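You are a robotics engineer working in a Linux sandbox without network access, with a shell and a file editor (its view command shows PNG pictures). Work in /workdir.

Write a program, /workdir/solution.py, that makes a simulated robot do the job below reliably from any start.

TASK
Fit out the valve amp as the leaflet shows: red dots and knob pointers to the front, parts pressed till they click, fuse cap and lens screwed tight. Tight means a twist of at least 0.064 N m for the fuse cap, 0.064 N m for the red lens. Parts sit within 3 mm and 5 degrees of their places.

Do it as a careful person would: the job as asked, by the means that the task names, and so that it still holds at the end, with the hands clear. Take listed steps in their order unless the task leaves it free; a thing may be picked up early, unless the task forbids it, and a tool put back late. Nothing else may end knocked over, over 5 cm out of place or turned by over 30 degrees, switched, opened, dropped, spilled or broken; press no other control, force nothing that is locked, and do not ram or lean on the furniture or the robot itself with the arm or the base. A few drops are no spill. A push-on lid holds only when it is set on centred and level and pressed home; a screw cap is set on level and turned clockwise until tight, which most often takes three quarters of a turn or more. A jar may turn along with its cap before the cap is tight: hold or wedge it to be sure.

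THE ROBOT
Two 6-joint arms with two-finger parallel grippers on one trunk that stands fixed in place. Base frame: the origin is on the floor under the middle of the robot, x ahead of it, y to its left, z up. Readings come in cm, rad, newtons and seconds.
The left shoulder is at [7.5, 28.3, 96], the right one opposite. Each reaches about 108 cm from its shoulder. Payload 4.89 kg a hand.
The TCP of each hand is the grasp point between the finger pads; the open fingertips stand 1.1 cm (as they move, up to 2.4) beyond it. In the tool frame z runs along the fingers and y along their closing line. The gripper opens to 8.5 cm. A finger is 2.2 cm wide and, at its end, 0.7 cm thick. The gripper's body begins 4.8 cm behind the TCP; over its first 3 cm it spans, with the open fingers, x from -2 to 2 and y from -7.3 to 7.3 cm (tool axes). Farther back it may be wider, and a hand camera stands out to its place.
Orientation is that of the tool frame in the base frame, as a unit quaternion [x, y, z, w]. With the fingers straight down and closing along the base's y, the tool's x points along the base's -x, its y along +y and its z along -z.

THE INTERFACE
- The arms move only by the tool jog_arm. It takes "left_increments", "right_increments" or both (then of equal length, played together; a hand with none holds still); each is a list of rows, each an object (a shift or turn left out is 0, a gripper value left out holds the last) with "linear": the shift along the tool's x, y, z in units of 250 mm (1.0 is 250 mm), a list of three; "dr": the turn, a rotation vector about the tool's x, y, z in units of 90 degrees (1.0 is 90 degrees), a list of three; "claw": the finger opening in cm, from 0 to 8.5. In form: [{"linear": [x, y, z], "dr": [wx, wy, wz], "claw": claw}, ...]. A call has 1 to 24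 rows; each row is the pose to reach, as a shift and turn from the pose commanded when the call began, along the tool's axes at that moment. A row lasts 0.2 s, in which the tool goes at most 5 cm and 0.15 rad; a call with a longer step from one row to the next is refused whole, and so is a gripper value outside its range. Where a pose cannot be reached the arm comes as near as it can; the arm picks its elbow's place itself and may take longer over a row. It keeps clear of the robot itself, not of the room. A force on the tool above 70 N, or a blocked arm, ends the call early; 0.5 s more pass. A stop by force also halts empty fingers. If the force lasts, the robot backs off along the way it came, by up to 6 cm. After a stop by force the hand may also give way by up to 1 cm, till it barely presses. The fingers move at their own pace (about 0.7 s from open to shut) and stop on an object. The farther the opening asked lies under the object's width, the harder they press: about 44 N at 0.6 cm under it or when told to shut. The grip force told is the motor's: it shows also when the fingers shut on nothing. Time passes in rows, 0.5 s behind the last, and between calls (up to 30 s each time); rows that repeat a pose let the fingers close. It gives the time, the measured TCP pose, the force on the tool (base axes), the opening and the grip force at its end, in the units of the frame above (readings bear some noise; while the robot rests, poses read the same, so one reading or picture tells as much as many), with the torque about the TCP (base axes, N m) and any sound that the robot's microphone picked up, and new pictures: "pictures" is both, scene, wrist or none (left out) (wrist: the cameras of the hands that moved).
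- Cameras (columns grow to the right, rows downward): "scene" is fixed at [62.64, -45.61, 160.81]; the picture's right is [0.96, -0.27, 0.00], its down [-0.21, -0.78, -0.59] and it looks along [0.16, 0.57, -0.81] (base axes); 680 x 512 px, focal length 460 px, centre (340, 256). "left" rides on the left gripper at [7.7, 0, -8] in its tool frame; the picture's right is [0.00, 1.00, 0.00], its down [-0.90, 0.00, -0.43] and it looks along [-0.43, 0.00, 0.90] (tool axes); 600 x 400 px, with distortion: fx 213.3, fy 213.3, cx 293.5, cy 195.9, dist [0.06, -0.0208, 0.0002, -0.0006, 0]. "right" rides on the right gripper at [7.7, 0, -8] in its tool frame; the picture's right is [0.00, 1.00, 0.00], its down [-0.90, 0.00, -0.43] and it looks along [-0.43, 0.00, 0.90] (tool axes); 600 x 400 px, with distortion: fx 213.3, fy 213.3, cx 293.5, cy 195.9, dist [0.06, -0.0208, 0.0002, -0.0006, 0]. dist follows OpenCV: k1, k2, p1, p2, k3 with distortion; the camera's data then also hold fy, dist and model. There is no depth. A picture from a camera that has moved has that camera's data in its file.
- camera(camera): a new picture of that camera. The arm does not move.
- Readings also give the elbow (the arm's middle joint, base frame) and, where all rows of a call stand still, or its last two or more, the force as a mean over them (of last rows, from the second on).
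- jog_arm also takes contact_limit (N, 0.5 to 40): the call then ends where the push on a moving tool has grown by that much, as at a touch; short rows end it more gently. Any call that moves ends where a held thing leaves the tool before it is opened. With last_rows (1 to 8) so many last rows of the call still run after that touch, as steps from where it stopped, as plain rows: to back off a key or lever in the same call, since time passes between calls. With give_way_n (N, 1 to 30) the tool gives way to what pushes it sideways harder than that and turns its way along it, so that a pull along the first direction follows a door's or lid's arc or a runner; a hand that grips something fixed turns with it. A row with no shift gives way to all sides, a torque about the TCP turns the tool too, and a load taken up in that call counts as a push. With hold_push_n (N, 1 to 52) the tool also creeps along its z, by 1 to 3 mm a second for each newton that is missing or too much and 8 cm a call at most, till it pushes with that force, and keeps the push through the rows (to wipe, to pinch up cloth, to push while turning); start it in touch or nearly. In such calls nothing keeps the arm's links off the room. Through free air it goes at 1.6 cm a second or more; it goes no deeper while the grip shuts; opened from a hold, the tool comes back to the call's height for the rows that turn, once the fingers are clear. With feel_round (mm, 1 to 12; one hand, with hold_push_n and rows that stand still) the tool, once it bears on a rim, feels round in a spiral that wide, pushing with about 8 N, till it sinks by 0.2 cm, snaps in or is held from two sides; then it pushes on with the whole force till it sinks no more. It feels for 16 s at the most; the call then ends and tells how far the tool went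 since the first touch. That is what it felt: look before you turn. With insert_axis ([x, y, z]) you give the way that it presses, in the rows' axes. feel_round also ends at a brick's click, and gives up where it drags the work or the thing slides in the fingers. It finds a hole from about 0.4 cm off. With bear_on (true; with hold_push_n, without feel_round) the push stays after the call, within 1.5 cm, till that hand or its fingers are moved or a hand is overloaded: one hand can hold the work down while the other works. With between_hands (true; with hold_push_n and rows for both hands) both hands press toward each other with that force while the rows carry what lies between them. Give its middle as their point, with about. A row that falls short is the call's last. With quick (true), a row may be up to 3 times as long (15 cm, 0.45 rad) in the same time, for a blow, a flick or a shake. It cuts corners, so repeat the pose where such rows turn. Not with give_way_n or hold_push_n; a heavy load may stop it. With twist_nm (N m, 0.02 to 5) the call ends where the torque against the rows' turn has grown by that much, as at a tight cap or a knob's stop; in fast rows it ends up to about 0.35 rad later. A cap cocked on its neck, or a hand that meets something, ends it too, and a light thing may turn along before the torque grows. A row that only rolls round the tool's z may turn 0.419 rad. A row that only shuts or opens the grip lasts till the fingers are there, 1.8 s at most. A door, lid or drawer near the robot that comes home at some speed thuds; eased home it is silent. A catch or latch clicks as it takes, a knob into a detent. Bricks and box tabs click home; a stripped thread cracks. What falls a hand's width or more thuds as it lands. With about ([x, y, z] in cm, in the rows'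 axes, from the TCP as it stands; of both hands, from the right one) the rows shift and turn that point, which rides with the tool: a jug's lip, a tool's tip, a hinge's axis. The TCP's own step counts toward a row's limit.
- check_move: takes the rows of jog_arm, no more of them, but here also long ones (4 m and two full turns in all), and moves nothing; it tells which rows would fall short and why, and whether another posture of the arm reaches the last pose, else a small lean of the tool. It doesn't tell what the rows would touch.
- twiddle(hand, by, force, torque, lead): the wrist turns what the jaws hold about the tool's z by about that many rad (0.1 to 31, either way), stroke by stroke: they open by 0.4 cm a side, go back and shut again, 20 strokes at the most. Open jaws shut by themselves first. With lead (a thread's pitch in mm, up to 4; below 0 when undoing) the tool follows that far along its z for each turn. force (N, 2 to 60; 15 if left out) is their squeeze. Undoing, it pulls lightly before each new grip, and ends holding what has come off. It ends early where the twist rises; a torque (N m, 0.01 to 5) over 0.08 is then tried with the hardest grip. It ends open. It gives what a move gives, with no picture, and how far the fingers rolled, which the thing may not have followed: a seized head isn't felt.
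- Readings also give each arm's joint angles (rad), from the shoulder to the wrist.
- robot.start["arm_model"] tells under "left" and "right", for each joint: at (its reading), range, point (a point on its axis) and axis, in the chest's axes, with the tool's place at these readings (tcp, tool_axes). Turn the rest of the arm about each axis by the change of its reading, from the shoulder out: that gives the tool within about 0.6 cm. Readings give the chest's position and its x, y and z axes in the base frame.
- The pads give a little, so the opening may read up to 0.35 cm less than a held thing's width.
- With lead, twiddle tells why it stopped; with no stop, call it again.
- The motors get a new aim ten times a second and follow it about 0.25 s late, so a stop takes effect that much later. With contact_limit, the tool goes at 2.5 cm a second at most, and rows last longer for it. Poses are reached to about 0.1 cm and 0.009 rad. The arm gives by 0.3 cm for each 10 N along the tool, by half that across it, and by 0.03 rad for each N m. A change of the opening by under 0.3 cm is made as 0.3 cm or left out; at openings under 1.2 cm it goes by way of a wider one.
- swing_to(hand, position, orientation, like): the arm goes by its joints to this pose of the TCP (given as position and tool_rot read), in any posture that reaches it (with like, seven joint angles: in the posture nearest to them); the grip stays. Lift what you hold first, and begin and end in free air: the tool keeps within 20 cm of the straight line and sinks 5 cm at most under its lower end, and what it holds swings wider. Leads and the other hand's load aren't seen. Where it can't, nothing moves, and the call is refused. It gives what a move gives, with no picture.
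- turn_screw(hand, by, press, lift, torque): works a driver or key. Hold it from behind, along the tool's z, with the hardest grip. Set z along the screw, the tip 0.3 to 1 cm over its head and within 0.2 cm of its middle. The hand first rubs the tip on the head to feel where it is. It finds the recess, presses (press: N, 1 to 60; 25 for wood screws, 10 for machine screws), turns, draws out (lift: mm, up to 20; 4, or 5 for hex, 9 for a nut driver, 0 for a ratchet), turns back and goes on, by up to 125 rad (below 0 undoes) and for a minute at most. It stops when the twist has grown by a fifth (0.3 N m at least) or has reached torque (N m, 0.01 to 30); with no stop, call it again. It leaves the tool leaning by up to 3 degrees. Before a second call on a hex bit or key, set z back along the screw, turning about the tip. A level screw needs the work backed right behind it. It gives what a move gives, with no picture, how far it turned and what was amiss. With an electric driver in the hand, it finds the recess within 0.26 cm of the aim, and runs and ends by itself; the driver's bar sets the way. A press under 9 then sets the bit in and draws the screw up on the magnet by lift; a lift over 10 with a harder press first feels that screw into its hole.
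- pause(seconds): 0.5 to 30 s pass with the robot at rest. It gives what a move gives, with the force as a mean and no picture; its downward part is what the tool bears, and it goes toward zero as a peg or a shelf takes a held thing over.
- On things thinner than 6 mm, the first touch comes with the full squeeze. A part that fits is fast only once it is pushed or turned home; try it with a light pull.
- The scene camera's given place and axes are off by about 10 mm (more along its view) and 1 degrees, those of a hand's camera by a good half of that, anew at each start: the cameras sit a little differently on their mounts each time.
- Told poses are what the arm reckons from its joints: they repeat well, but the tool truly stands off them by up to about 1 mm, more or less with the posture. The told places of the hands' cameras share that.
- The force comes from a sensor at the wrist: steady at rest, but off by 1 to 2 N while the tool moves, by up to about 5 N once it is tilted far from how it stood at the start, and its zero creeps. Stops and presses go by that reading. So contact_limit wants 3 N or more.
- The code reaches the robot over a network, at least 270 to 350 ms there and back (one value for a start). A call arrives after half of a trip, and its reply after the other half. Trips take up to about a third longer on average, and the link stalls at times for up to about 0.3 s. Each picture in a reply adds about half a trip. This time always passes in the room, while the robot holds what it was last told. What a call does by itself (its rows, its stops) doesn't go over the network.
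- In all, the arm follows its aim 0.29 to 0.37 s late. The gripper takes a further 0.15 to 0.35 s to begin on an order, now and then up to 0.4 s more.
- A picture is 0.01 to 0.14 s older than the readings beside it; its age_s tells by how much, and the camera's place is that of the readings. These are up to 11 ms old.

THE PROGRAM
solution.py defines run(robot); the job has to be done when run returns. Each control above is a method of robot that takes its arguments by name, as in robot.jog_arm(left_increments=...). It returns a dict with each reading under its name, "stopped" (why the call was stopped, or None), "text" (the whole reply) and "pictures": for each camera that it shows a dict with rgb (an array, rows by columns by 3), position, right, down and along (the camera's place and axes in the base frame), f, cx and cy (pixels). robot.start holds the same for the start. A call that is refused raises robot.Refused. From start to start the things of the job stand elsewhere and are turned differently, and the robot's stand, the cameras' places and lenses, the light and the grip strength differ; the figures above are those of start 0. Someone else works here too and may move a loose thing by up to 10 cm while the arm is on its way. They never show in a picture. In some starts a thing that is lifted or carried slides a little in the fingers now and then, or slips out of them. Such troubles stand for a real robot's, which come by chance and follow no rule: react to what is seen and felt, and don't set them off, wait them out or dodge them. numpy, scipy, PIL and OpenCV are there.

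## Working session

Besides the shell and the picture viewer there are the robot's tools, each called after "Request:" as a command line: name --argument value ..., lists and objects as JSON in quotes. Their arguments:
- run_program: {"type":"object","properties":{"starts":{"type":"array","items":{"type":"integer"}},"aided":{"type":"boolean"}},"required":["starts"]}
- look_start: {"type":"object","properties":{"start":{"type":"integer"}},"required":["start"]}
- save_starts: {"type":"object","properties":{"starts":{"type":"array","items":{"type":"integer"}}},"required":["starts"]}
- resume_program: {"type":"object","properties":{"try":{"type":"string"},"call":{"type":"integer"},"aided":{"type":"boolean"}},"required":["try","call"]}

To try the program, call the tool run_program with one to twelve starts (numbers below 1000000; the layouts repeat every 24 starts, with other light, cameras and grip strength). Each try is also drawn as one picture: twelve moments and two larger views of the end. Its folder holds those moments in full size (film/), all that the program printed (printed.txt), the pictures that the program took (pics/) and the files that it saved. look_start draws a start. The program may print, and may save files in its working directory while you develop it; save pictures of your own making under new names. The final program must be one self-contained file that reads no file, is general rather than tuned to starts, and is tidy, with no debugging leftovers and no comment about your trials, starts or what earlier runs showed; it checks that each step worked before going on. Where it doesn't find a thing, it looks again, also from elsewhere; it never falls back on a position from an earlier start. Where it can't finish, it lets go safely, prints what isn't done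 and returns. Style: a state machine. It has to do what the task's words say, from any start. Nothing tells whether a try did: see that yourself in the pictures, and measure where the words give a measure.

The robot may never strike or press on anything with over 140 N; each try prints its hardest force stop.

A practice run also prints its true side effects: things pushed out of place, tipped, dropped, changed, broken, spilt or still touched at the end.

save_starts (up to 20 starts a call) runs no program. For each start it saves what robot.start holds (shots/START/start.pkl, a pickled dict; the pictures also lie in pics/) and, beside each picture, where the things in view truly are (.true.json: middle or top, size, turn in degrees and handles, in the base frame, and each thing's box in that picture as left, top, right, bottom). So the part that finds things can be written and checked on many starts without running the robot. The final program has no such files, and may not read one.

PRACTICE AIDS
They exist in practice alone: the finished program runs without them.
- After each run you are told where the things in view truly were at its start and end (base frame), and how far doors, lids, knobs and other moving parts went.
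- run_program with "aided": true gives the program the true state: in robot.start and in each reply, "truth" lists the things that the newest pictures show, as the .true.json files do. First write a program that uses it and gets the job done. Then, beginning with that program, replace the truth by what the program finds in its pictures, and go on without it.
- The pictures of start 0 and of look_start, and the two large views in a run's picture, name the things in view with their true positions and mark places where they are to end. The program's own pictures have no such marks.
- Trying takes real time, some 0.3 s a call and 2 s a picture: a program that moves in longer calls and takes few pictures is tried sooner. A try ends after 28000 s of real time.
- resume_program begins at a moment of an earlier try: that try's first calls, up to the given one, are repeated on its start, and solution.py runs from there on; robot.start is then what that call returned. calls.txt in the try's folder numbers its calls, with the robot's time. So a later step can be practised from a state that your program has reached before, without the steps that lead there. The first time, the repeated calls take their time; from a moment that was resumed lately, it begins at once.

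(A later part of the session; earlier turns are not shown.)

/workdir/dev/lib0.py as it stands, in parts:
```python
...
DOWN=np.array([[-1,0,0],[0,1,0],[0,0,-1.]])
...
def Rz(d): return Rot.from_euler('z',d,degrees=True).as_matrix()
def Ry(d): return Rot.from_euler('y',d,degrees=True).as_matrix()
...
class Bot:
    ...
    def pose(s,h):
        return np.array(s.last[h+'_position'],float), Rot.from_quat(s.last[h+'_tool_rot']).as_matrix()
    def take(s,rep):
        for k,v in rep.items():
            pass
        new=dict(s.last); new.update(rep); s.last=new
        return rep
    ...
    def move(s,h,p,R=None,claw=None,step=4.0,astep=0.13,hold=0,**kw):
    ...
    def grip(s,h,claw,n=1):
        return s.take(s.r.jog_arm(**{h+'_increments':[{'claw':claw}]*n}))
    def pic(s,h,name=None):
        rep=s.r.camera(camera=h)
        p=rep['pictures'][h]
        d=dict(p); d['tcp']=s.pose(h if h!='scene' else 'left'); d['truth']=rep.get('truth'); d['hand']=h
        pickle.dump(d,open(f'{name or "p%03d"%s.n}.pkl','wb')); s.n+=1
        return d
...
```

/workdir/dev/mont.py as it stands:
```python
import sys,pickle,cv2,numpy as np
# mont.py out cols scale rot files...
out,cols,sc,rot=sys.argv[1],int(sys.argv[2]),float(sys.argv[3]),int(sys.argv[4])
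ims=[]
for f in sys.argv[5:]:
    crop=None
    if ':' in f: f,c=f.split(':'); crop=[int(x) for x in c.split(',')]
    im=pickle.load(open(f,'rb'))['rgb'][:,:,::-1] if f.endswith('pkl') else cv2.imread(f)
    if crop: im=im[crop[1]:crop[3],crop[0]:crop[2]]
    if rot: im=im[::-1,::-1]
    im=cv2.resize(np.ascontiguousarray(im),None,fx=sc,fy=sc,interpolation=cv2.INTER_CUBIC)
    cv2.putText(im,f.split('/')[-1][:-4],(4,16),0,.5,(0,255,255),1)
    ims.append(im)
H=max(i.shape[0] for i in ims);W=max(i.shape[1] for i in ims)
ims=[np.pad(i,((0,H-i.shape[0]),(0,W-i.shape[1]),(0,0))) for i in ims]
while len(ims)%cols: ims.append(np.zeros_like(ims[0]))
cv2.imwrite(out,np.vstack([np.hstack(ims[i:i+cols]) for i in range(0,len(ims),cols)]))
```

View /workdir/v/a.png

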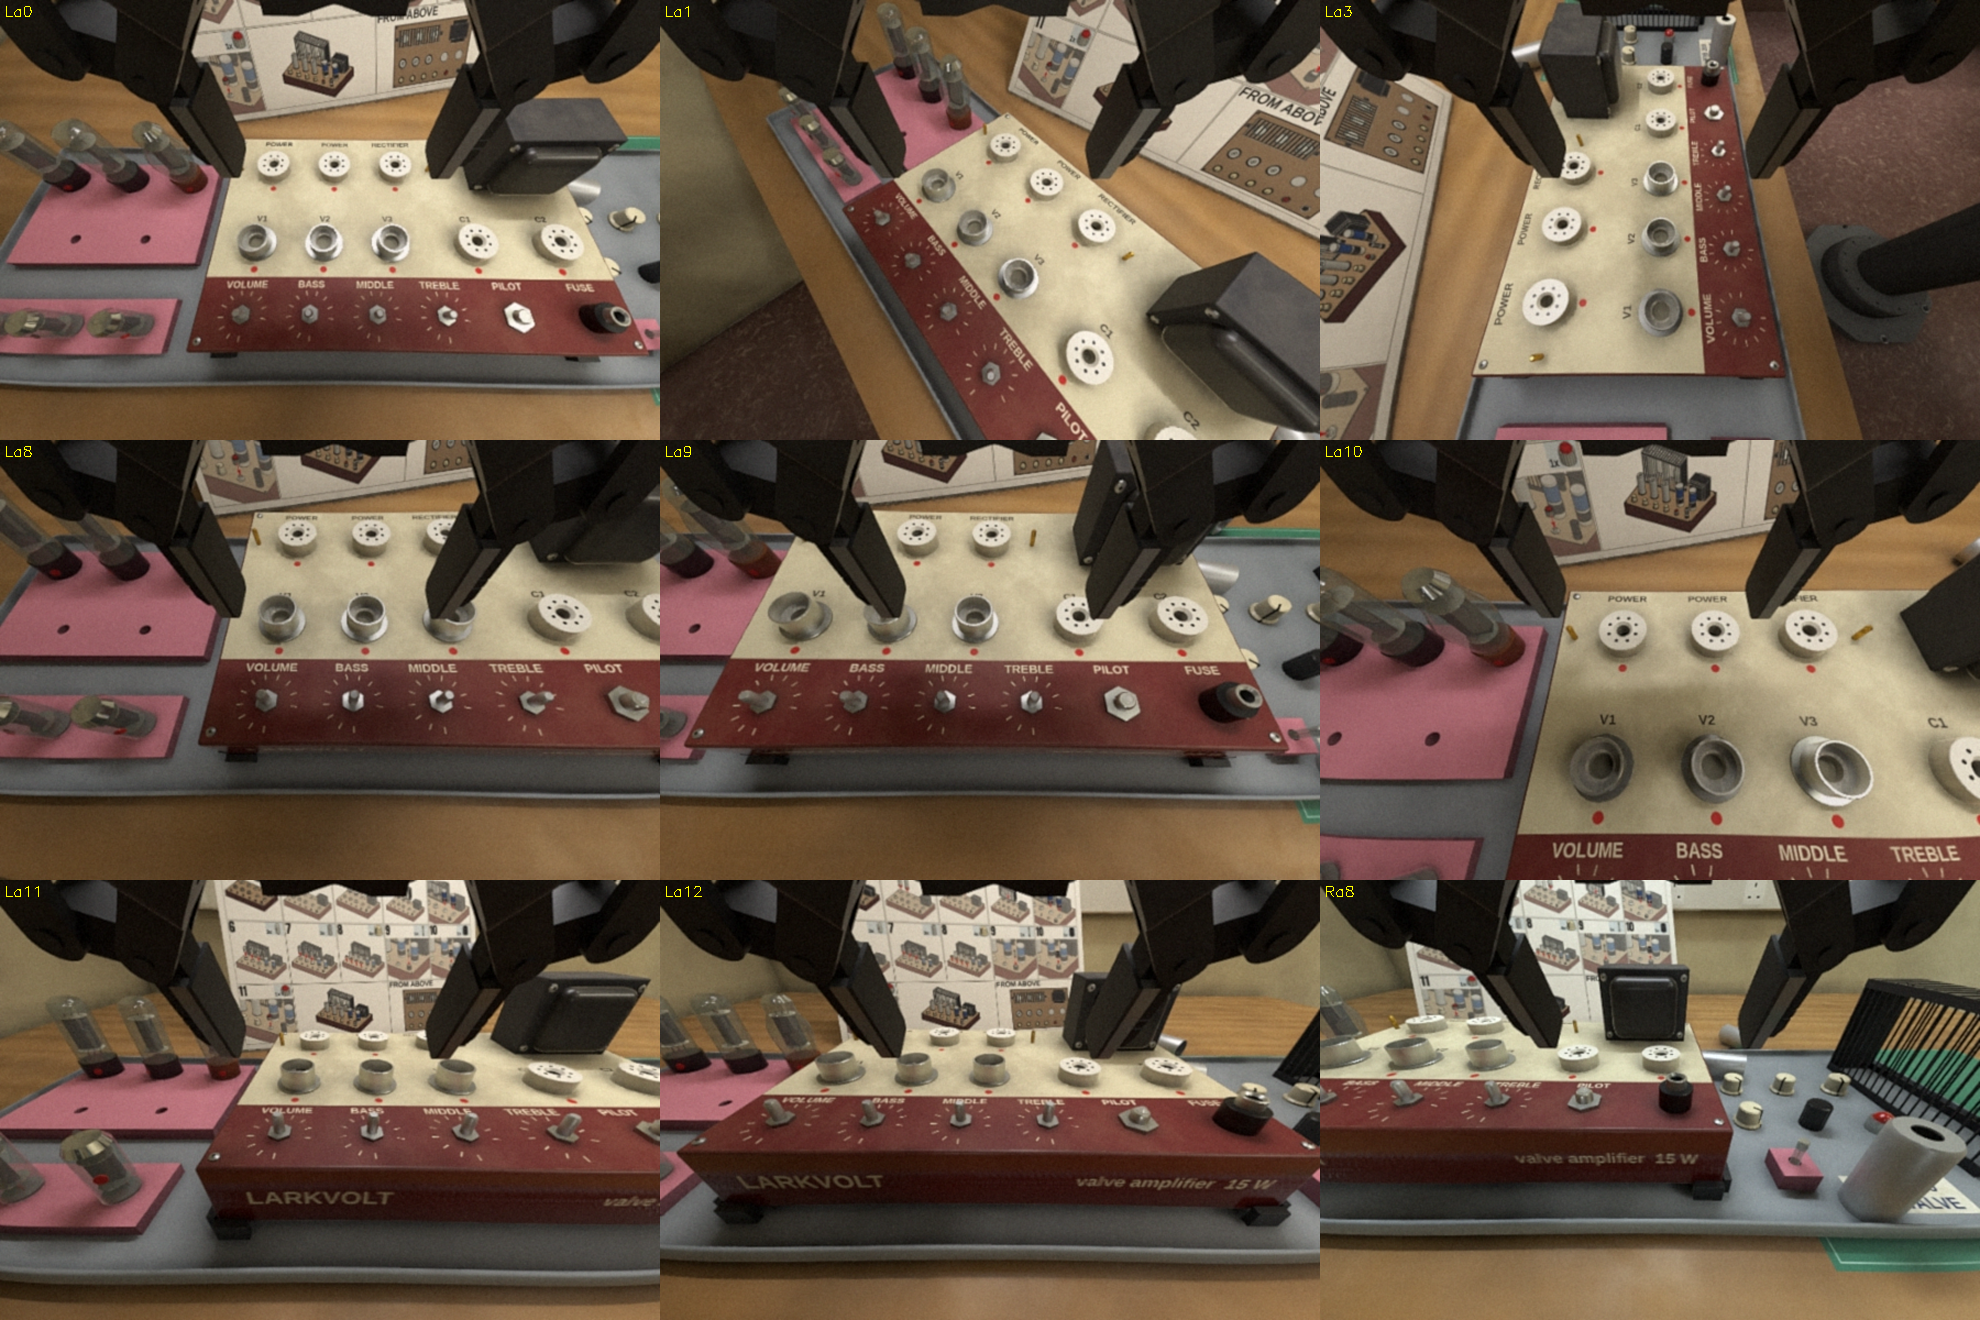

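```bash
cd /workdir; R=runs/005_start0; python3 dev/mont.py v/a.png 3 2.2 1 $R/bigv0.pkl:150,120,450,320 $R/bigv1.pkl:130,120,430,320 $R/sv0.pkl:150,100,450,300 $R/sv1.pkl:150,100,450,300 $R/cap0.pkl:150,80,450,280 $R/cap1.pkl:150,100,450,300 $R/cap2.pkl:150,100,450,300 $R/kn0.pkl:150,80,450,280 $R/kn2.pkl:150,100,450,300 $R/sh0.pkl:150,100,450,300 $R/sh1.pkl:150,100,450,300 $R/cage2.pkl:150,100,450,300;  python3 dev/mont.py v/b.png 2 1.5 1 $R/cage0.pkl $R/cage1.pkl
```

```text
(no output)
```

View /workdir/v/a.png

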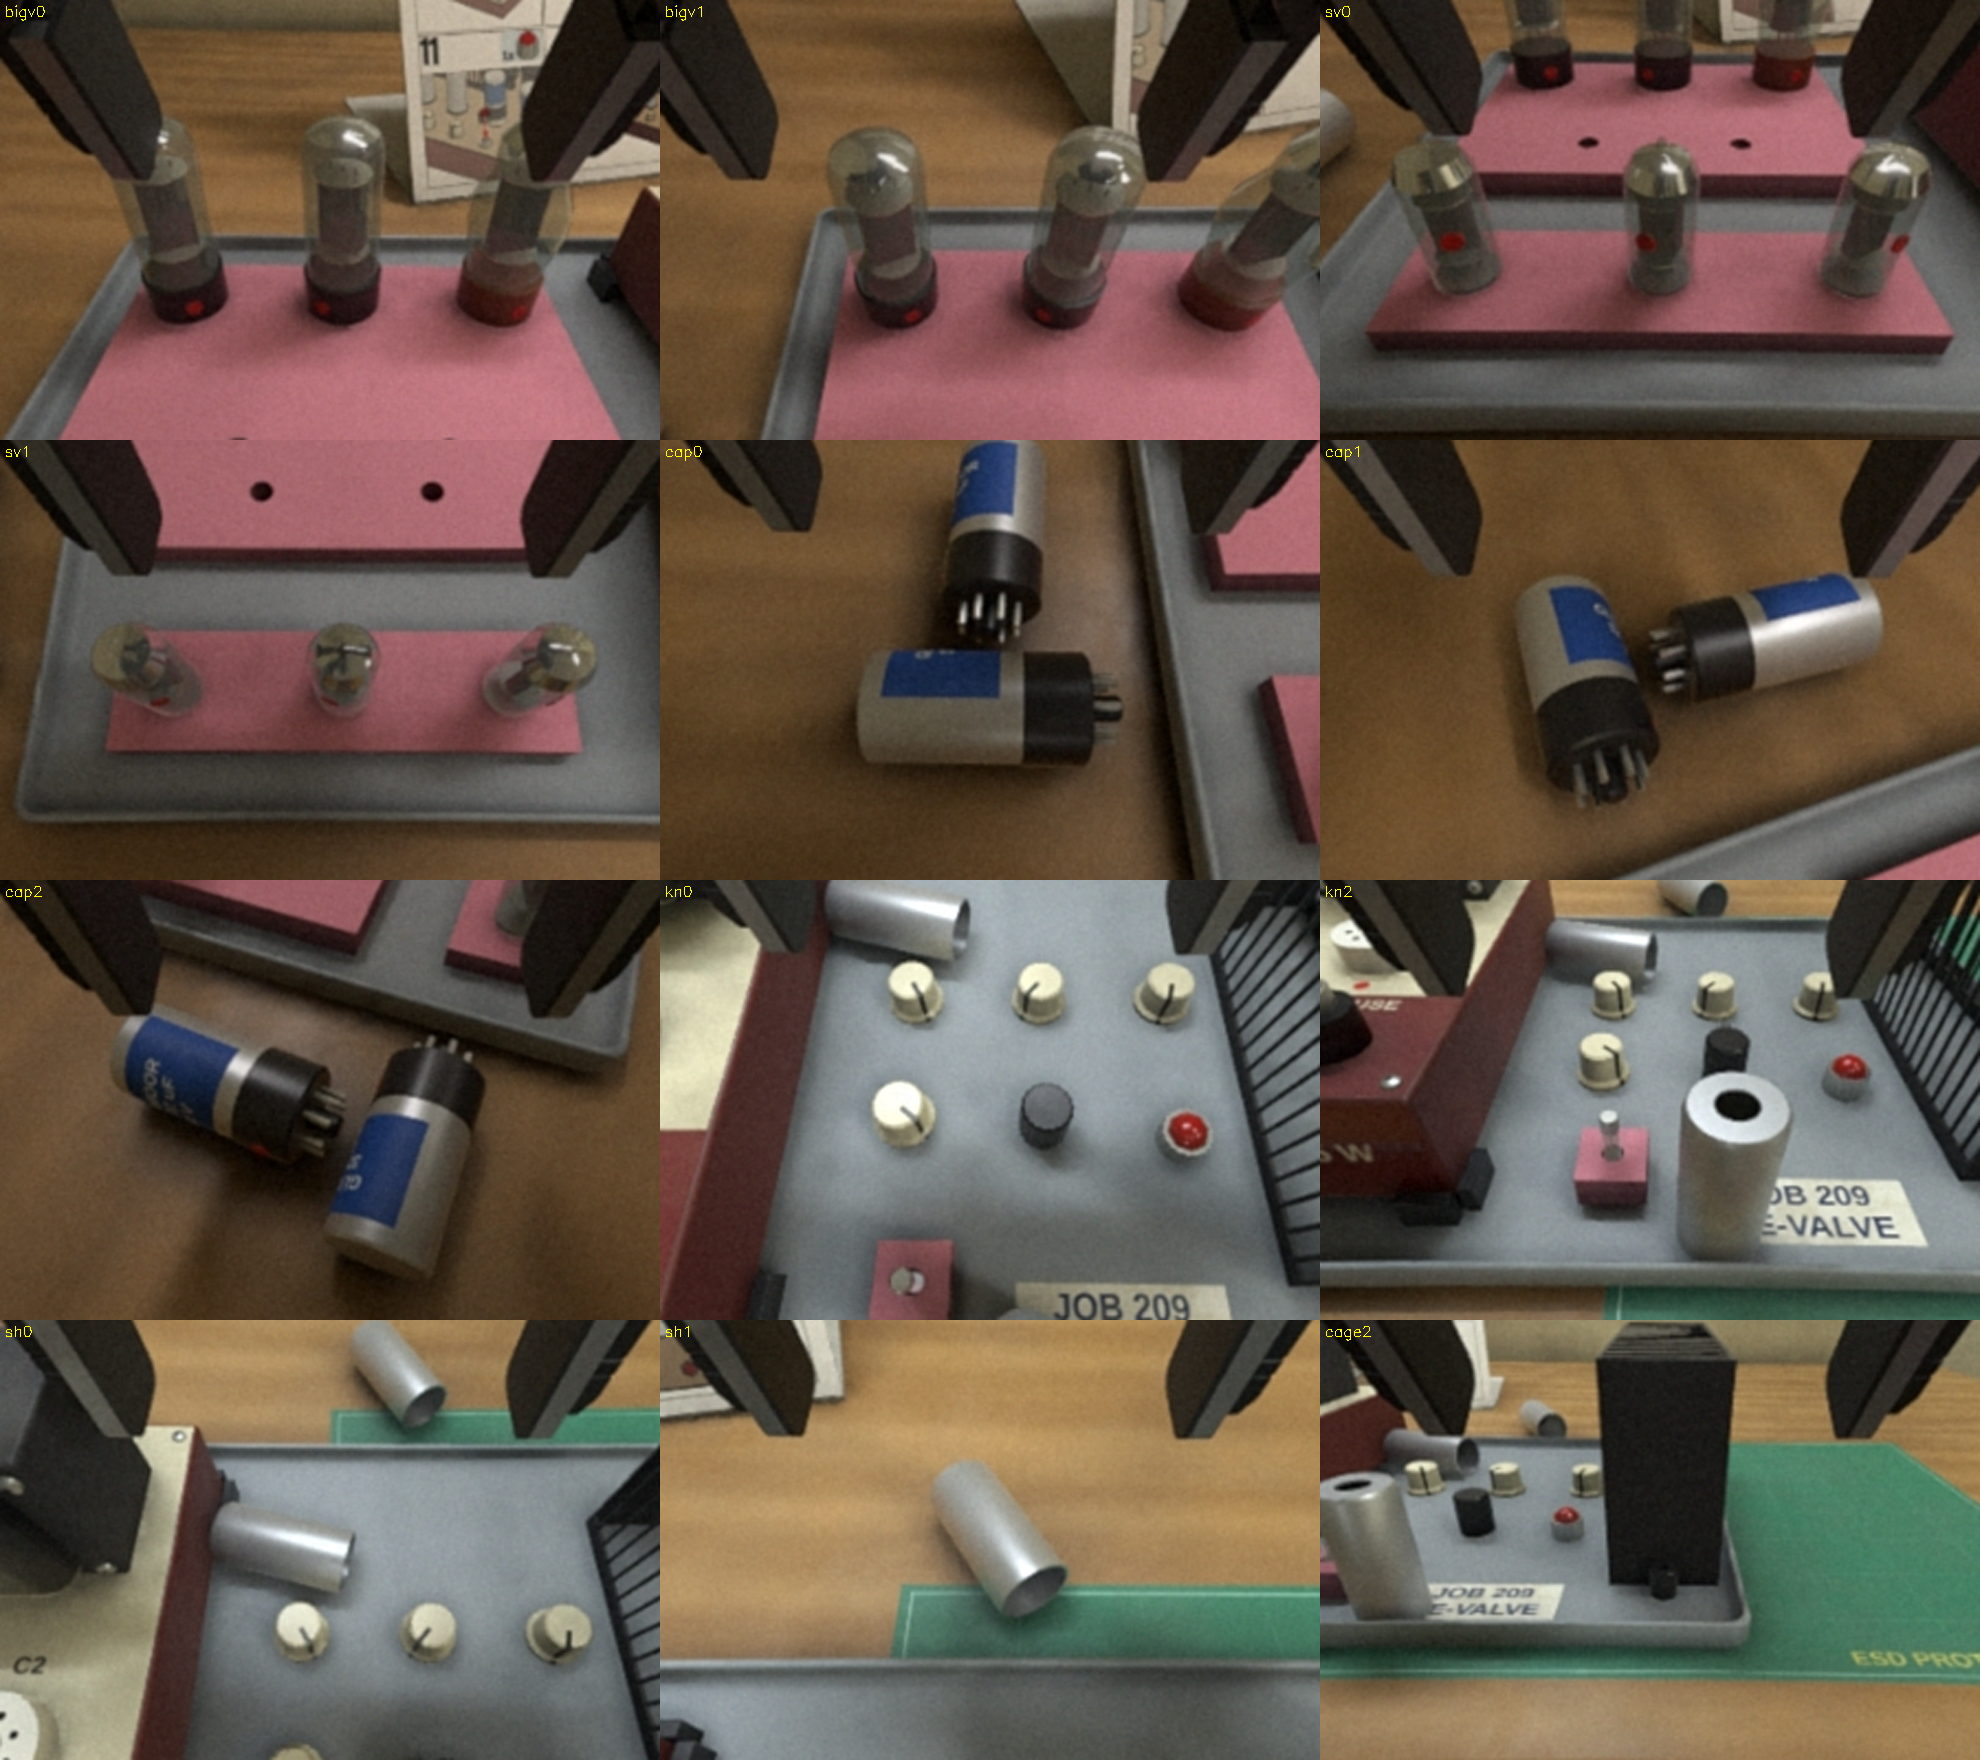

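View /workdir/v/b.png

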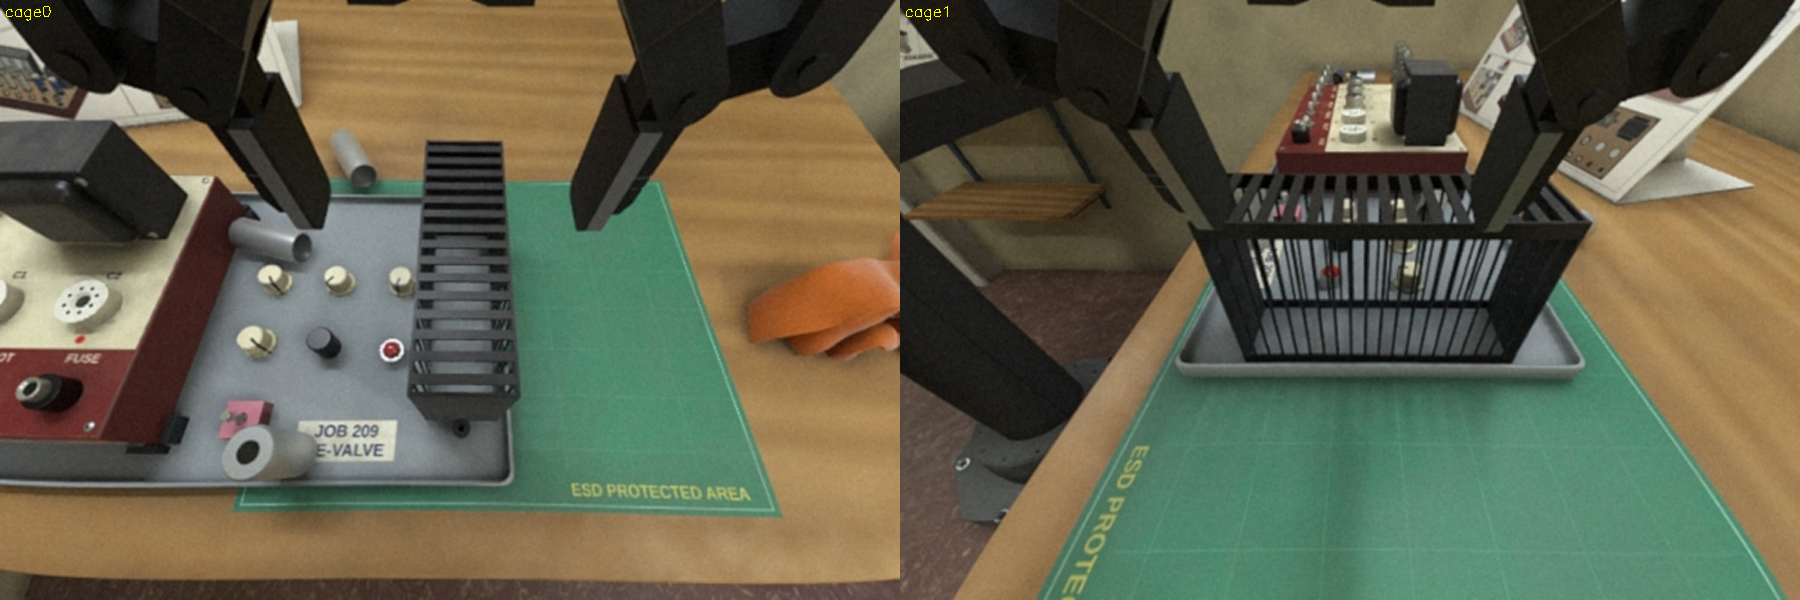

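```bash
cd /workdir; cat > dev/ba0.py <<'E'
import numpy as np,pickle,glob,cv2
from scipy.spatial.transform import Rotation as Rot
from scipy.optimize import least_squares
np.set_printoptions(precision=3,suppress=True,linewidth=150)
class View:
    def __init__(s,d,corr=np.zeros(6)):
        s.d=d; s.rgb=d['rgb']; s.c0=np.array(d['position'],float)
        M=np.array([d['right'],d['down'],d['along']],float).T; U,_,V=np.linalg.svd(M); s.R0=U@V
        s.f=d['f'];s.cx=d['cx'];s.cy=d['cy'];s.k=np.array(d.get('dist',np.zeros(5)),float); s.set(corr)
    def set(s,corr):
        s.c=s.c0+s.R0@corr[:3]; s.R=s.R0@Rot.from_rotvec(corr[3:6]).as_matrix()
    def proj(s,P):
        q=(np.asarray(P,float)-s.c)@s.R; x=q[...,0]/q[...,2]; y=q[...,1]/q[...,2]; r2=np.minimum(x*x+y*y,3.2)
        k1,k2,p1,p2,k3=s.k; g=1+k1*r2+k2*r2*r2
        return np.stack([s.cx+s.f*(x*g+2*p1*x*y+p2*(r2+2*x*x)),s.cy+s.f*(y*g+p1*(r2+2*y*y)+2*p2*x*y)],-1)
    def ray(s,uv):
        K=np.array([[s.f,0,s.cx],[0,s.f,s.cy],[0,0,1]])
        n=cv2.undistortPointsIter(np.array(uv,float).reshape(-1,1,2),K,s.k,None,None,(3,30,1e-6)).reshape(-1,2)
        return np.c_[n,np.ones(len(n))]@s.R.T
    def at(s,uv,z):
        r=s.ray(uv); return s.c+r*((z-s.c[2])/r[:,2])[:,None]
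    def ortho(s,x0,x1,y0,y1,z,res):
        X,Y=np.meshgrid(np.arange(x1,x0,-res),np.arange(y1,y0,-res),indexing='ij')
        uv=s.proj(np.stack([X,Y,X*0+z],-1)).astype(np.float32)
        return cv2.remap(s.rgb,uv[...,0],uv[...,1],cv2.INTER_CUBIC)
def blobs(v,kind):
    im=v.rgb.astype(np.float32)
    g=im[...,1]
    bg=cv2.morphologyEx(cv2.GaussianBlur(g,(0,0),.7),cv2.MORPH_CLOSE,cv2.getStructuringElement(2,(17,17)))
    d=(bg-g)/(bg+5)
    m=(d>0.35)&(bg>70)
    n,lab,st,cen=cv2.connectedComponentsWithStats(m.astype(np.uint8))
    out=[]
    for i in range(1,n):
        if not 4<=st[i,4]<300: continue
        mm=lab==i; c=im[mm].mean(0)
        if not(c[0]>1.6*c[1] and c[0]>90): continue
        mm=cv2.dilate(mm.astype(np.uint8),np.ones((3,3)))>0
        w=np.clip(d-.1,0,1)*mm; yy,xx=np.nonzero(mm); w=w[yy,xx]
        out.append([(xx*w).sum()/w.sum(),(yy*w).sum()/w.sum()])
    return np.array(out)
if __name__=='__main__':
    R='runs/005_start0/'
    V={f.split('/')[-1][:-4]:View(pickle.load(open(f,'rb'))) for f in sorted(glob.glob(R+'?a*.pkl')) if f.split('/')[-1][0] in 'LR'}
    b=blobs(V['La0'],0); P=V['La0'].at(b,80); P=P[(P[:,0]>73)&(P[:,0]<86)&(P[:,1]>-7)&(P[:,1]<22)]; P=P[np.lexsort((-P[:,1],P[:,0]>80))]; print(P)
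    L=P.copy(); corr={'L':np.zeros(6),'R':np.zeros(6)}
    B={k:blobs(v,0) for k,v in V.items()}
    for it,gate in enumerate((22,8,2.5,1.5)):
        obs=[]
        for k,v in V.items():
            v.set(corr[k[0]]); uv=v.proj(L)
            for j in range(len(L)):
                if len(B[k])==0: continue
                e=np.linalg.norm(B[k]-uv[j],axis=1)
                if e.min()<gate: obs.append((k,j,B[k][e.argmin()]))
        def res(x):
            Lx=x[12:].reshape(-1,3)
            for k,v in V.items(): v.set(x[:6] if k[0]=='L' else x[6:12])
            return np.concatenate([V[k].proj(Lx[j])-uv for k,j,uv in obs])
        r=least_squares(res,np.r_[corr['L'],corr['R'],L.ravel()],loss='soft_l1',f_scale=.5)
        corr={'L':r.x[:6],'R':r.x[6:12]}; L=r.x[12:].reshape(-1,3)
        print(len(obs),np.sqrt(np.mean(r.fun**2)))
    print(corr,L)
    e=r.fun.reshape(-1,2)
    for k in V: 
        ee=e[[i for i,o in enumerate(obs) if o[0]==k]]; print(k,len(ee),ee.mean(0),ee.std(0))
    pickle.dump((corr,L),open('dev/cal0.pkl','wb'))
E
python3 dev/ba0.py
```

```text
[[76.163 21.329 80.   ]
 [76.992 20.814 80.   ]
 [76.964 15.193 80.   ]
 [76.93   9.569 80.   ]
 [76.077  5.709 80.   ]
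 [76.911  2.759 80.   ]
 [76.05   0.859 80.   ]
 [74.995  0.715 80.   ]
 [76.869 -3.631 80.   ]
 [76.026 -4.609 80.   ]
 [84.857 20.158 80.   ]
 [84.783 14.339 80.   ]
 [84.751  8.522 80.   ]]
215 2.9369108315508443
193 0.9234704382751757
181 0.39769945729991446
174 0.2820599427774019
{'L': array([-0.042,  0.154,  0.482, -0.002, -0.001, -0.006]), 'R': array([-0.165, -0.33 ,  0.291, -0.005, -0.002, -0.005])} [[  76.477   21.203   79.755]
 [  77.319   20.697   79.732]
 [  77.32    15.102   79.729]
 [  77.32     9.504   79.718]
 [  76.463    5.698   79.797]
 [  77.339    2.71    79.718]
 [  76.464    0.928   79.819]
 [  75.367    0.837   79.937]
 [  77.328   -3.682   79.725]
 [-163.139    5.187  403.643]
 [  85.126   20.088   79.739]
 [  85.123   14.291   79.725]
 [  85.121    8.499   79.731]]
La0 12 [ 0.071 -0.141] [0.179 0.124]
La1 8 [-0.031  0.111] [0.13  0.101]
La10 6 [-0.101 -0.282] [0.042 0.22 ]
La11 4 [-0.081  0.351] [0.031 0.082]
La12 5 [-0.078 -0.317] [0.084 0.028]
La2 7 [-0.149 -0.206] [0.122 0.104]
La3 9 [ 0.012 -0.068] [0.132 0.468]
La4 9 [0.196 0.039] [0.219 0.112]
La5 10 [-0.081  0.007] [0.352 0.164]
La6 11 [0.164 0.061] [0.576 0.269]
La7 10 [-0.246  0.127] [0.324 0.156]
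La8 9 [0.271 0.359] [0.447 0.094]
La9 10 [0.005 0.011] [0.271 0.124]
Ra0 9 [-0.01  -0.054] [0.255 0.113]
Ra1 8 [-0.127 -0.123] [0.172 0.169]
Ra2 8 [-0.176  0.182] [0.134 0.029]
Ra3 9 [ 0.228 -0.001] [0.128 0.309]
Ra4 6 [ 0.227 -0.224] [0.207 0.215]
Ra5 8 [0.169 0.017] [0.439 0.048]
Ra6 5 [-0.171 -0.045] [0.064 0.107]
Ra7 7 [-0.077  0.274] [0.062 0.155]
Ra8 4 [ 0.059 -0.244] [0.106 0.065]
```

```bash
cd /workdir; cat > dev/m1.py <<'E'
import sys; sys.path.insert(0,'dev')
from ba0 import *
corr,L=pickle.load(open('dev/cal0.pkl','rb'))
def load(n,R='runs/005_start0/'):
    d=pickle.load(open(R+n+'.pkl','rb')); return View(d,corr['L' if d['hand']=='left' else 'R'])
def grid(im,x0,x1,y0,y1,res):
    im=np.ascontiguousarray(im[:,:,::-1])
    for x in range(int(np.ceil(x0)),int(x1)+1):
        r=int((x1-x)/res); cv2.line(im,(0,r),(8,r),(0,255,255)); cv2.putText(im,str(x),(10,r+4),0,.35,(0,255,255))
    for y in range(int(np.ceil(y0)),int(y1)+1):
        c=int((y1-y)/res); cv2.line(im,(c,0),(c,8),(0,255,255))
        if y%2==0: cv2.putText(im,str(y),(c-6,20),0,.35,(0,255,255))
    return im
if __name__=='__main__':
    a=(68,92,-10,27,79.72,.04)
    ims=[grid(load(n).ortho(*a),*a[:4],a[5]) for n in ('La0','Ra0','La3','Ra3')]
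    cv2.imwrite('v/a.png',np.vstack([np.hstack(ims[:2]),np.hstack(ims[2:])]))
E
python3 dev/m1.py
```

```text
(no output)
```

View /workdir/v/a.png

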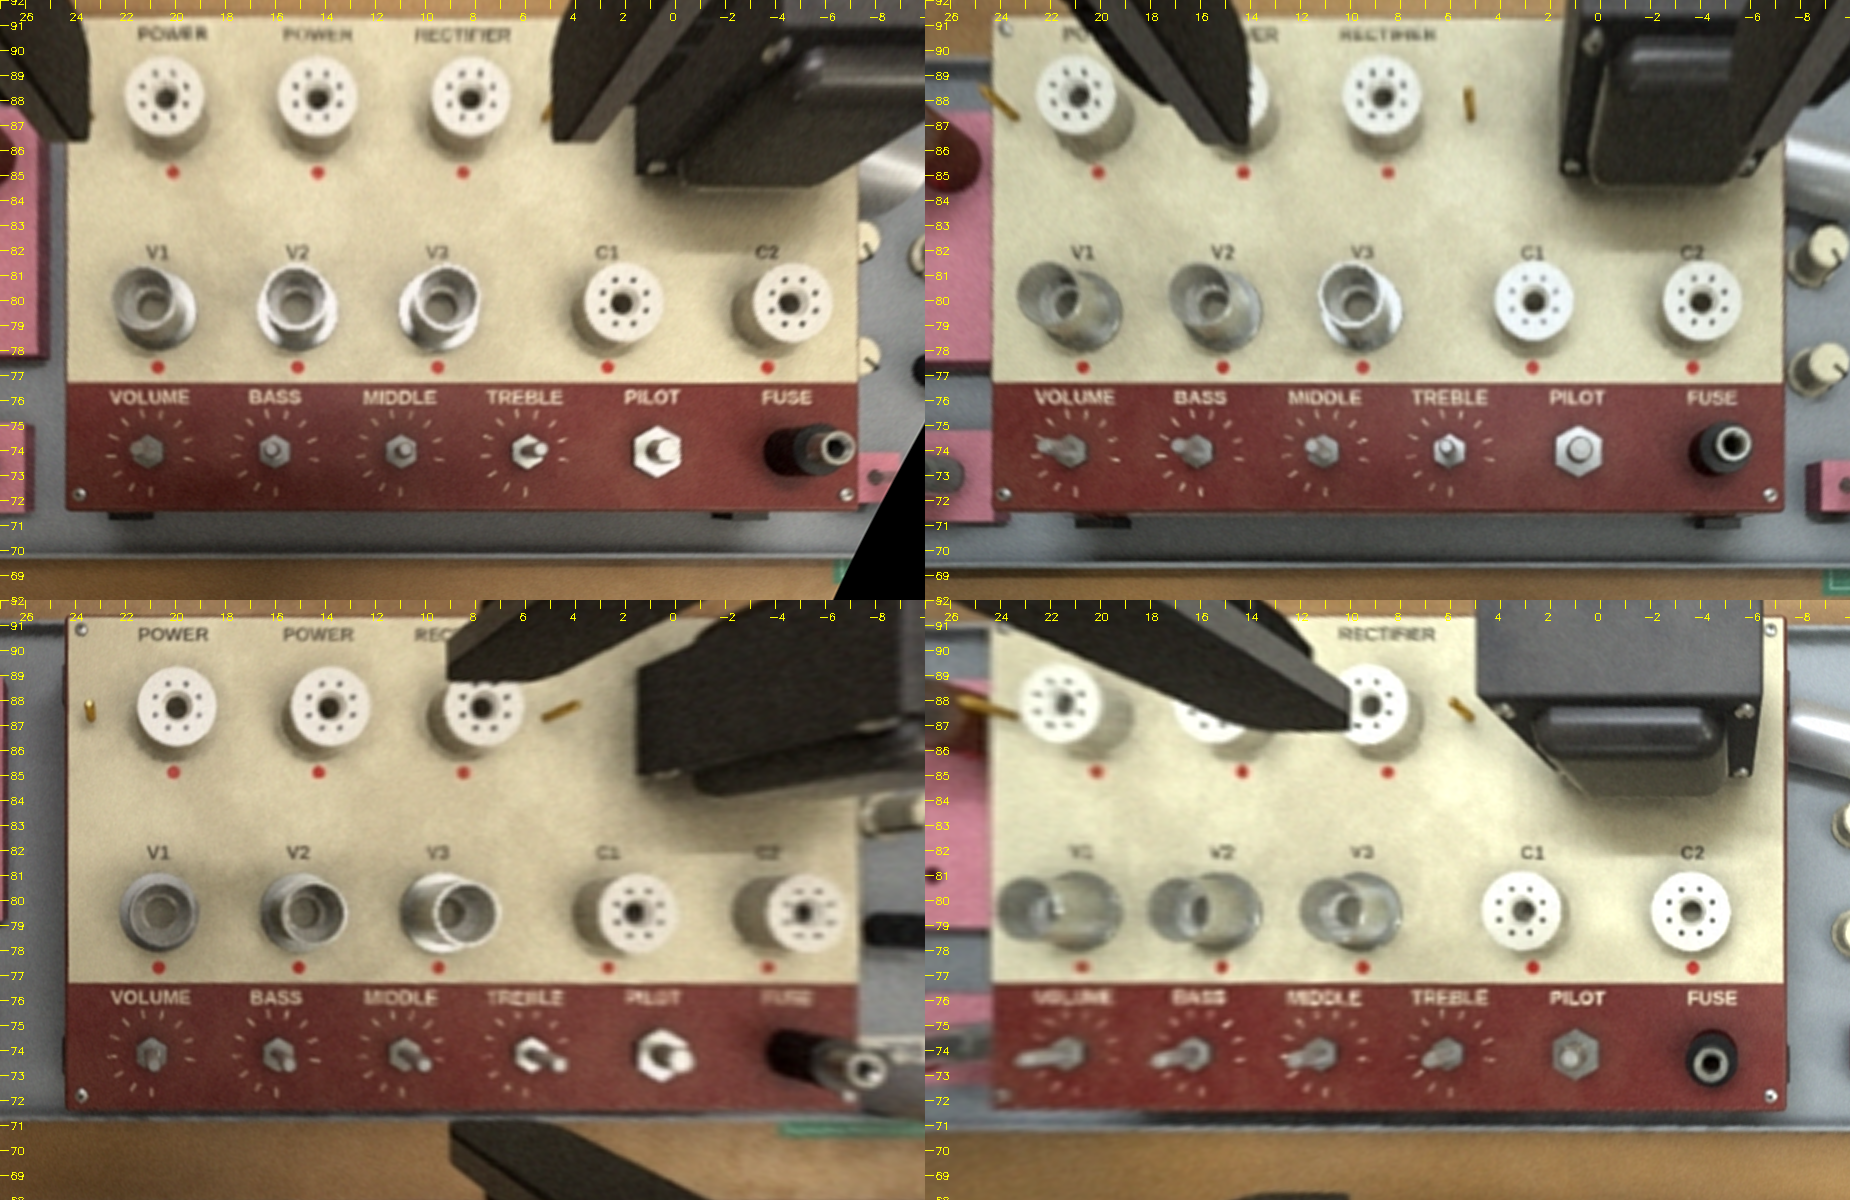

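```bash
cd /workdir; cat >> dev/m1.py <<'E'
def vplane(v,o,ax,a0,a1,z0,z1,res):
    A,Z=np.meshgrid(np.arange(a0,a1,res),np.arange(z1,z0,-res))
    P=np.array([o[0],o[1],0.])+A[...,None]*np.array([ax[0],ax[1],0.])+Z[...,None]*np.array([0,0,1.])
    uv=v.proj(P).astype(np.float32); im=cv2.remap(v.rgb,uv[...,0],uv[...,1],cv2.INTER_CUBIC)[:,:,::-1]
    im=np.ascontiguousarray((255*(im/255.)**.75).astype(np.uint8))
    for z in np.arange(np.ceil(z0),z1,.5):
        r=int(round((z1-z)/res)); cv2.line(im,(0,r),(8,r),(0,255,255)); im[r:r+1,::12]=(0,255,255)
        if z%1==0: cv2.putText(im,str(int(z)),(10,r+4),0,.35,(0,255,255))
    for a in np.arange(np.ceil(a0),a1,1):
        c=int(round((a-a0)/res)); cv2.line(im,(c,0),(c,8),(0,255,255)); cv2.putText(im,str(int(a)),(c-4,20),0,.35,(0,255,255))
    return im
def stack(rows):
    rs=[]
    for r in rows:
        H=max(i.shape[0] for i in r); rs.append(np.hstack([np.pad(i,((0,H-i.shape[0]),(0,4),(0,0))) for i in r]))
    W=max(r.shape[1] for r in rs); return np.vstack([np.pad(r,((0,4),(0,W-r.shape[1]),(0,0))) for r in rs])
def side(n,xy,w,z0,z1,res=.02):
    v=load(n) if isinstance(n,str) else n; d=np.array(xy)-v.c[:2]; D=np.linalg.norm(d); d/=D
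    im=vplane(v,xy,[d[1],-d[0]],-w,w,z0,z1,res); cv2.putText(im,'%s D%.1f cz%.1f'%(n if isinstance(n,str) else '',D,v.c[2]),(20,im.shape[0]-6),0,.4,(255,255,0)); return im
E
python3 - <<'E'
import sys; sys.path.insert(0,'dev')
from m1 import *
rows=[[side('La12',(73.9,11),2,78.5,83.5),side('Ra8',(73.9,.9),2,78.5,83.5),side('Ra8',(73.9,-4.5),2,78.5,83.5),side('La12',(79.5,9.5),2.5,78.5,83.5),side('Ra8',(79.5,-3.7),2.5,78.5,83.5),side('La10',(87.3,5.2),2,78.5,83.5),side('kn2',(78.8,-11.5),2,73.5,78.5),side('cage2',(78.5,-16.9),2,73.5,78.5),side('cage2',(78.5,-22.3),2,73.5,78.5)],
[side('bigv0',(88.5,37),2.5,74,85),side('La12',(88.5,30.5),2.5,74,85),side('La11',(88.5,37),2.5,74,85),side('sv0',(73.5,37),2.5,74,85),side('kn2',(73,-12.5),2,74,85),side('kn2',(70.9,-16.1),2.5,74,85),side('Ra8',(85,-3.3),4.5,78,89)],
[vplane(load('cage1'),(0,-30.1),(1,0),69,91,73,87,.025),vplane(load('cage2'),(71.2,0),(0,-1),22,33,73,87,.025)]]
cv2.imwrite('v/a.png',stack(rows))
E
```

```text
(no output)
```

View /workdir/v/a.png

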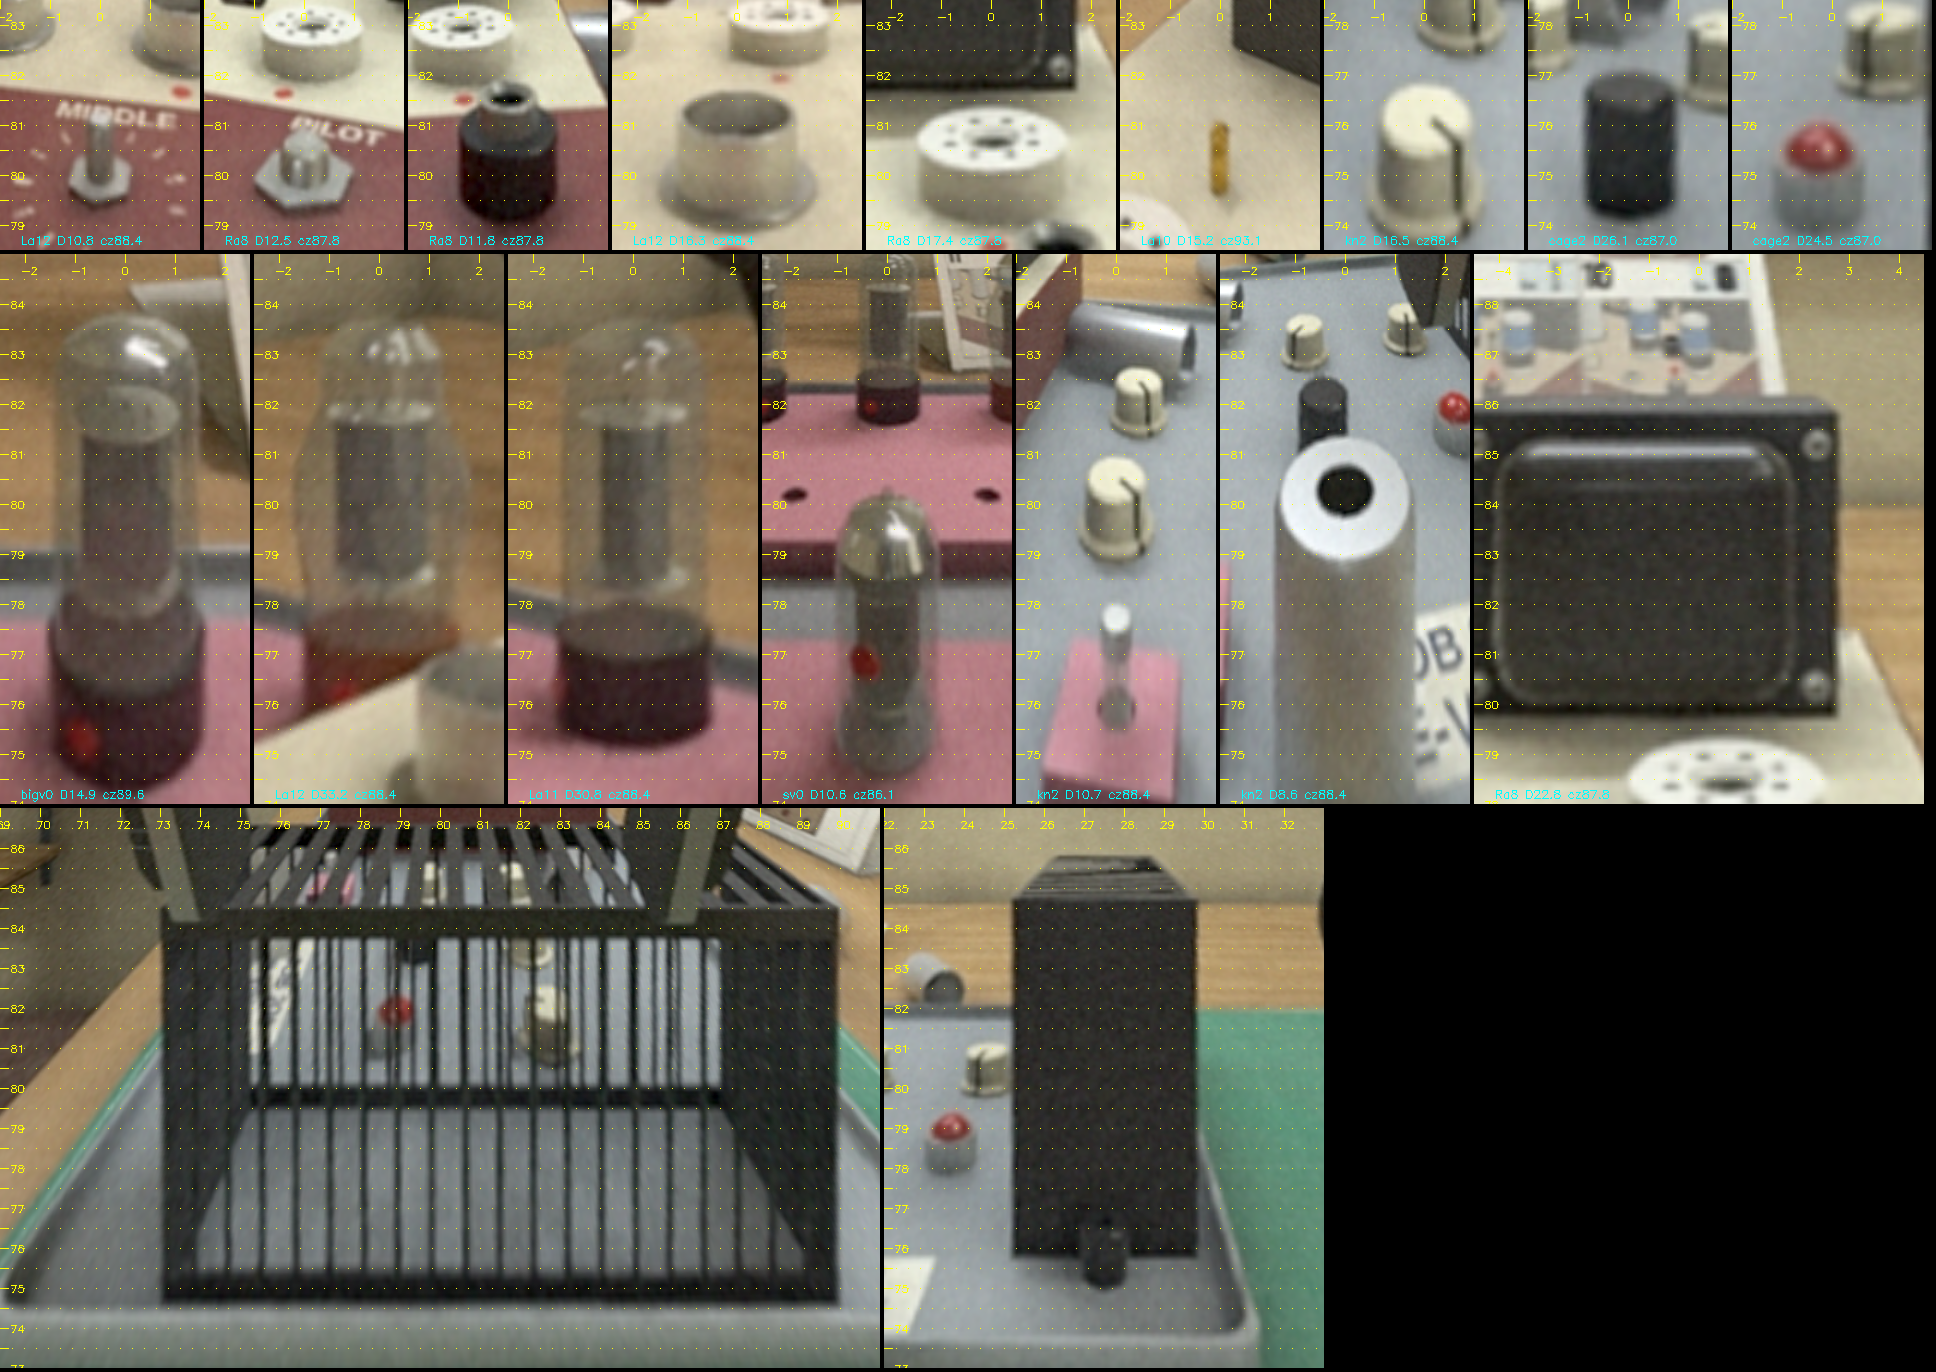

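```bash
cd /workdir; cat >> dev/lib0.py <<'E'
def tipz(g): return 2.4+5.7*(math.sqrt(1-((g/2-.586)/5.7)**2)-.9947)
def say(b,h,rep,tag):
    t=rep['text'].split('\n'); extra=[l for l in t if not l.startswith(('left_','right_','time','chest'))]
    print(tag,'t',rep['time'],rep[h+'_position'],'F',rep[h+'_wrist_force'],'M',rep[h+'_moment'],'gap',rep[h+'_finger_gap'],rep[h+'_grip_force'],'|',rep['stopped'],'|',extra,[ (k,rep[k]) for k in rep if not k.startswith(('left_','right_','time','chest','text','pictures','stopped','truth'))])
def jog(b,h,rows,tag,**kw):
    rep=b.take(b.r.jog_arm(**{h+'_increments':rows},**kw)); say(b,h,rep,tag); return rep
def tr(b,h,name,tag=None):
    d=b.pic(h,tag)
    print('   truth',[(t['centre'],t['yaw'],t['tilt']) for t in d['truth'] if name in t['name']])
E
cat > dev/e3.py <<'E'
def run(robot):
    b=Bot(robot); h='left'
    # gripper shape
    b.move('right',[60,-2,100],Rz(90)@Ry(-45)@DOWN)
    b.move('left',[60,12,101],Rz(90)@DOWN@np.eye(3)) if False else None
    b.move('left',[60,16,92],Rz(-90)@DOWN)
    for g in (8.5,5.5,3.6,2.2,0):
        b.grip('left',g); d=b.pic('right',f'g{int(g*10)}'); pickle.dump((b.pose('left'),b.last['left_finger_gap']),open(f'g{int(g*10)}.pose','wb'))
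    b.move('left',[60,16,92],DOWN,claw=3.6,hold=3); b.pic('right','gside'); pickle.dump((b.pose('left'),3.6),open('gside.pose','wb'))
    b.move('right',[50,-40,110],DOWN)
    for k,(y,yaw,ty,err,dyaw) in enumerate([(43.5,-65,20.1,0,0),(37,-120,14.3,0.2,0),(30.5,-75,8.5,0,8)]):
        R=Rz(yaw+90)@DOWN
        b.move(h,[88.5,y,90],R,claw=5.0)
        zt=78.6+2.35
        say(b,h,b.move(h,[88.5,y,zt],R,hold=2,contact_limit=10),'down')
        jog(b,h,[{'claw':0}],'shut')
        b.pic(h,f'held{k}a')
        say(b,h,b.move(h,[88.5,y,zt+2],R,step=.5,hold=2),'lift')
        b.move(h,[88.5,y,zt+10],R)
        Rt=Rz(dyaw)@DOWN
        b.move(h,[87.3,ty+err,zt+10],Rt)
        say(b,h,b.move(h,[87.3,ty+err,zt+6.6],Rt,hold=3),'above')
        tr(b,h,'valve',f'held{k}b')
        say(b,h,b.move(h,[87.3,ty+err,zt+4],Rt,step=.2,contact_limit=4),'touch')
        say(b,h,b.take(robot.pause(seconds=.5)),'pause')
        for f in (10,20,30,45):
            rep=jog(b,h,[{}]*10,f'push{f}',hold_push_n=f)
        tr(b,h,'valve',f'held{k}c')
        p,_=b.pose(h)
        jog(b,h,[{'claw':4.6}],'open')
        b.move(h,p+[0,0,8])
        tr(b,h,'valve',f'held{k}d')
E
cat dev/lib0.py dev/e3.py > solution.py
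```

```text
(no output)
```

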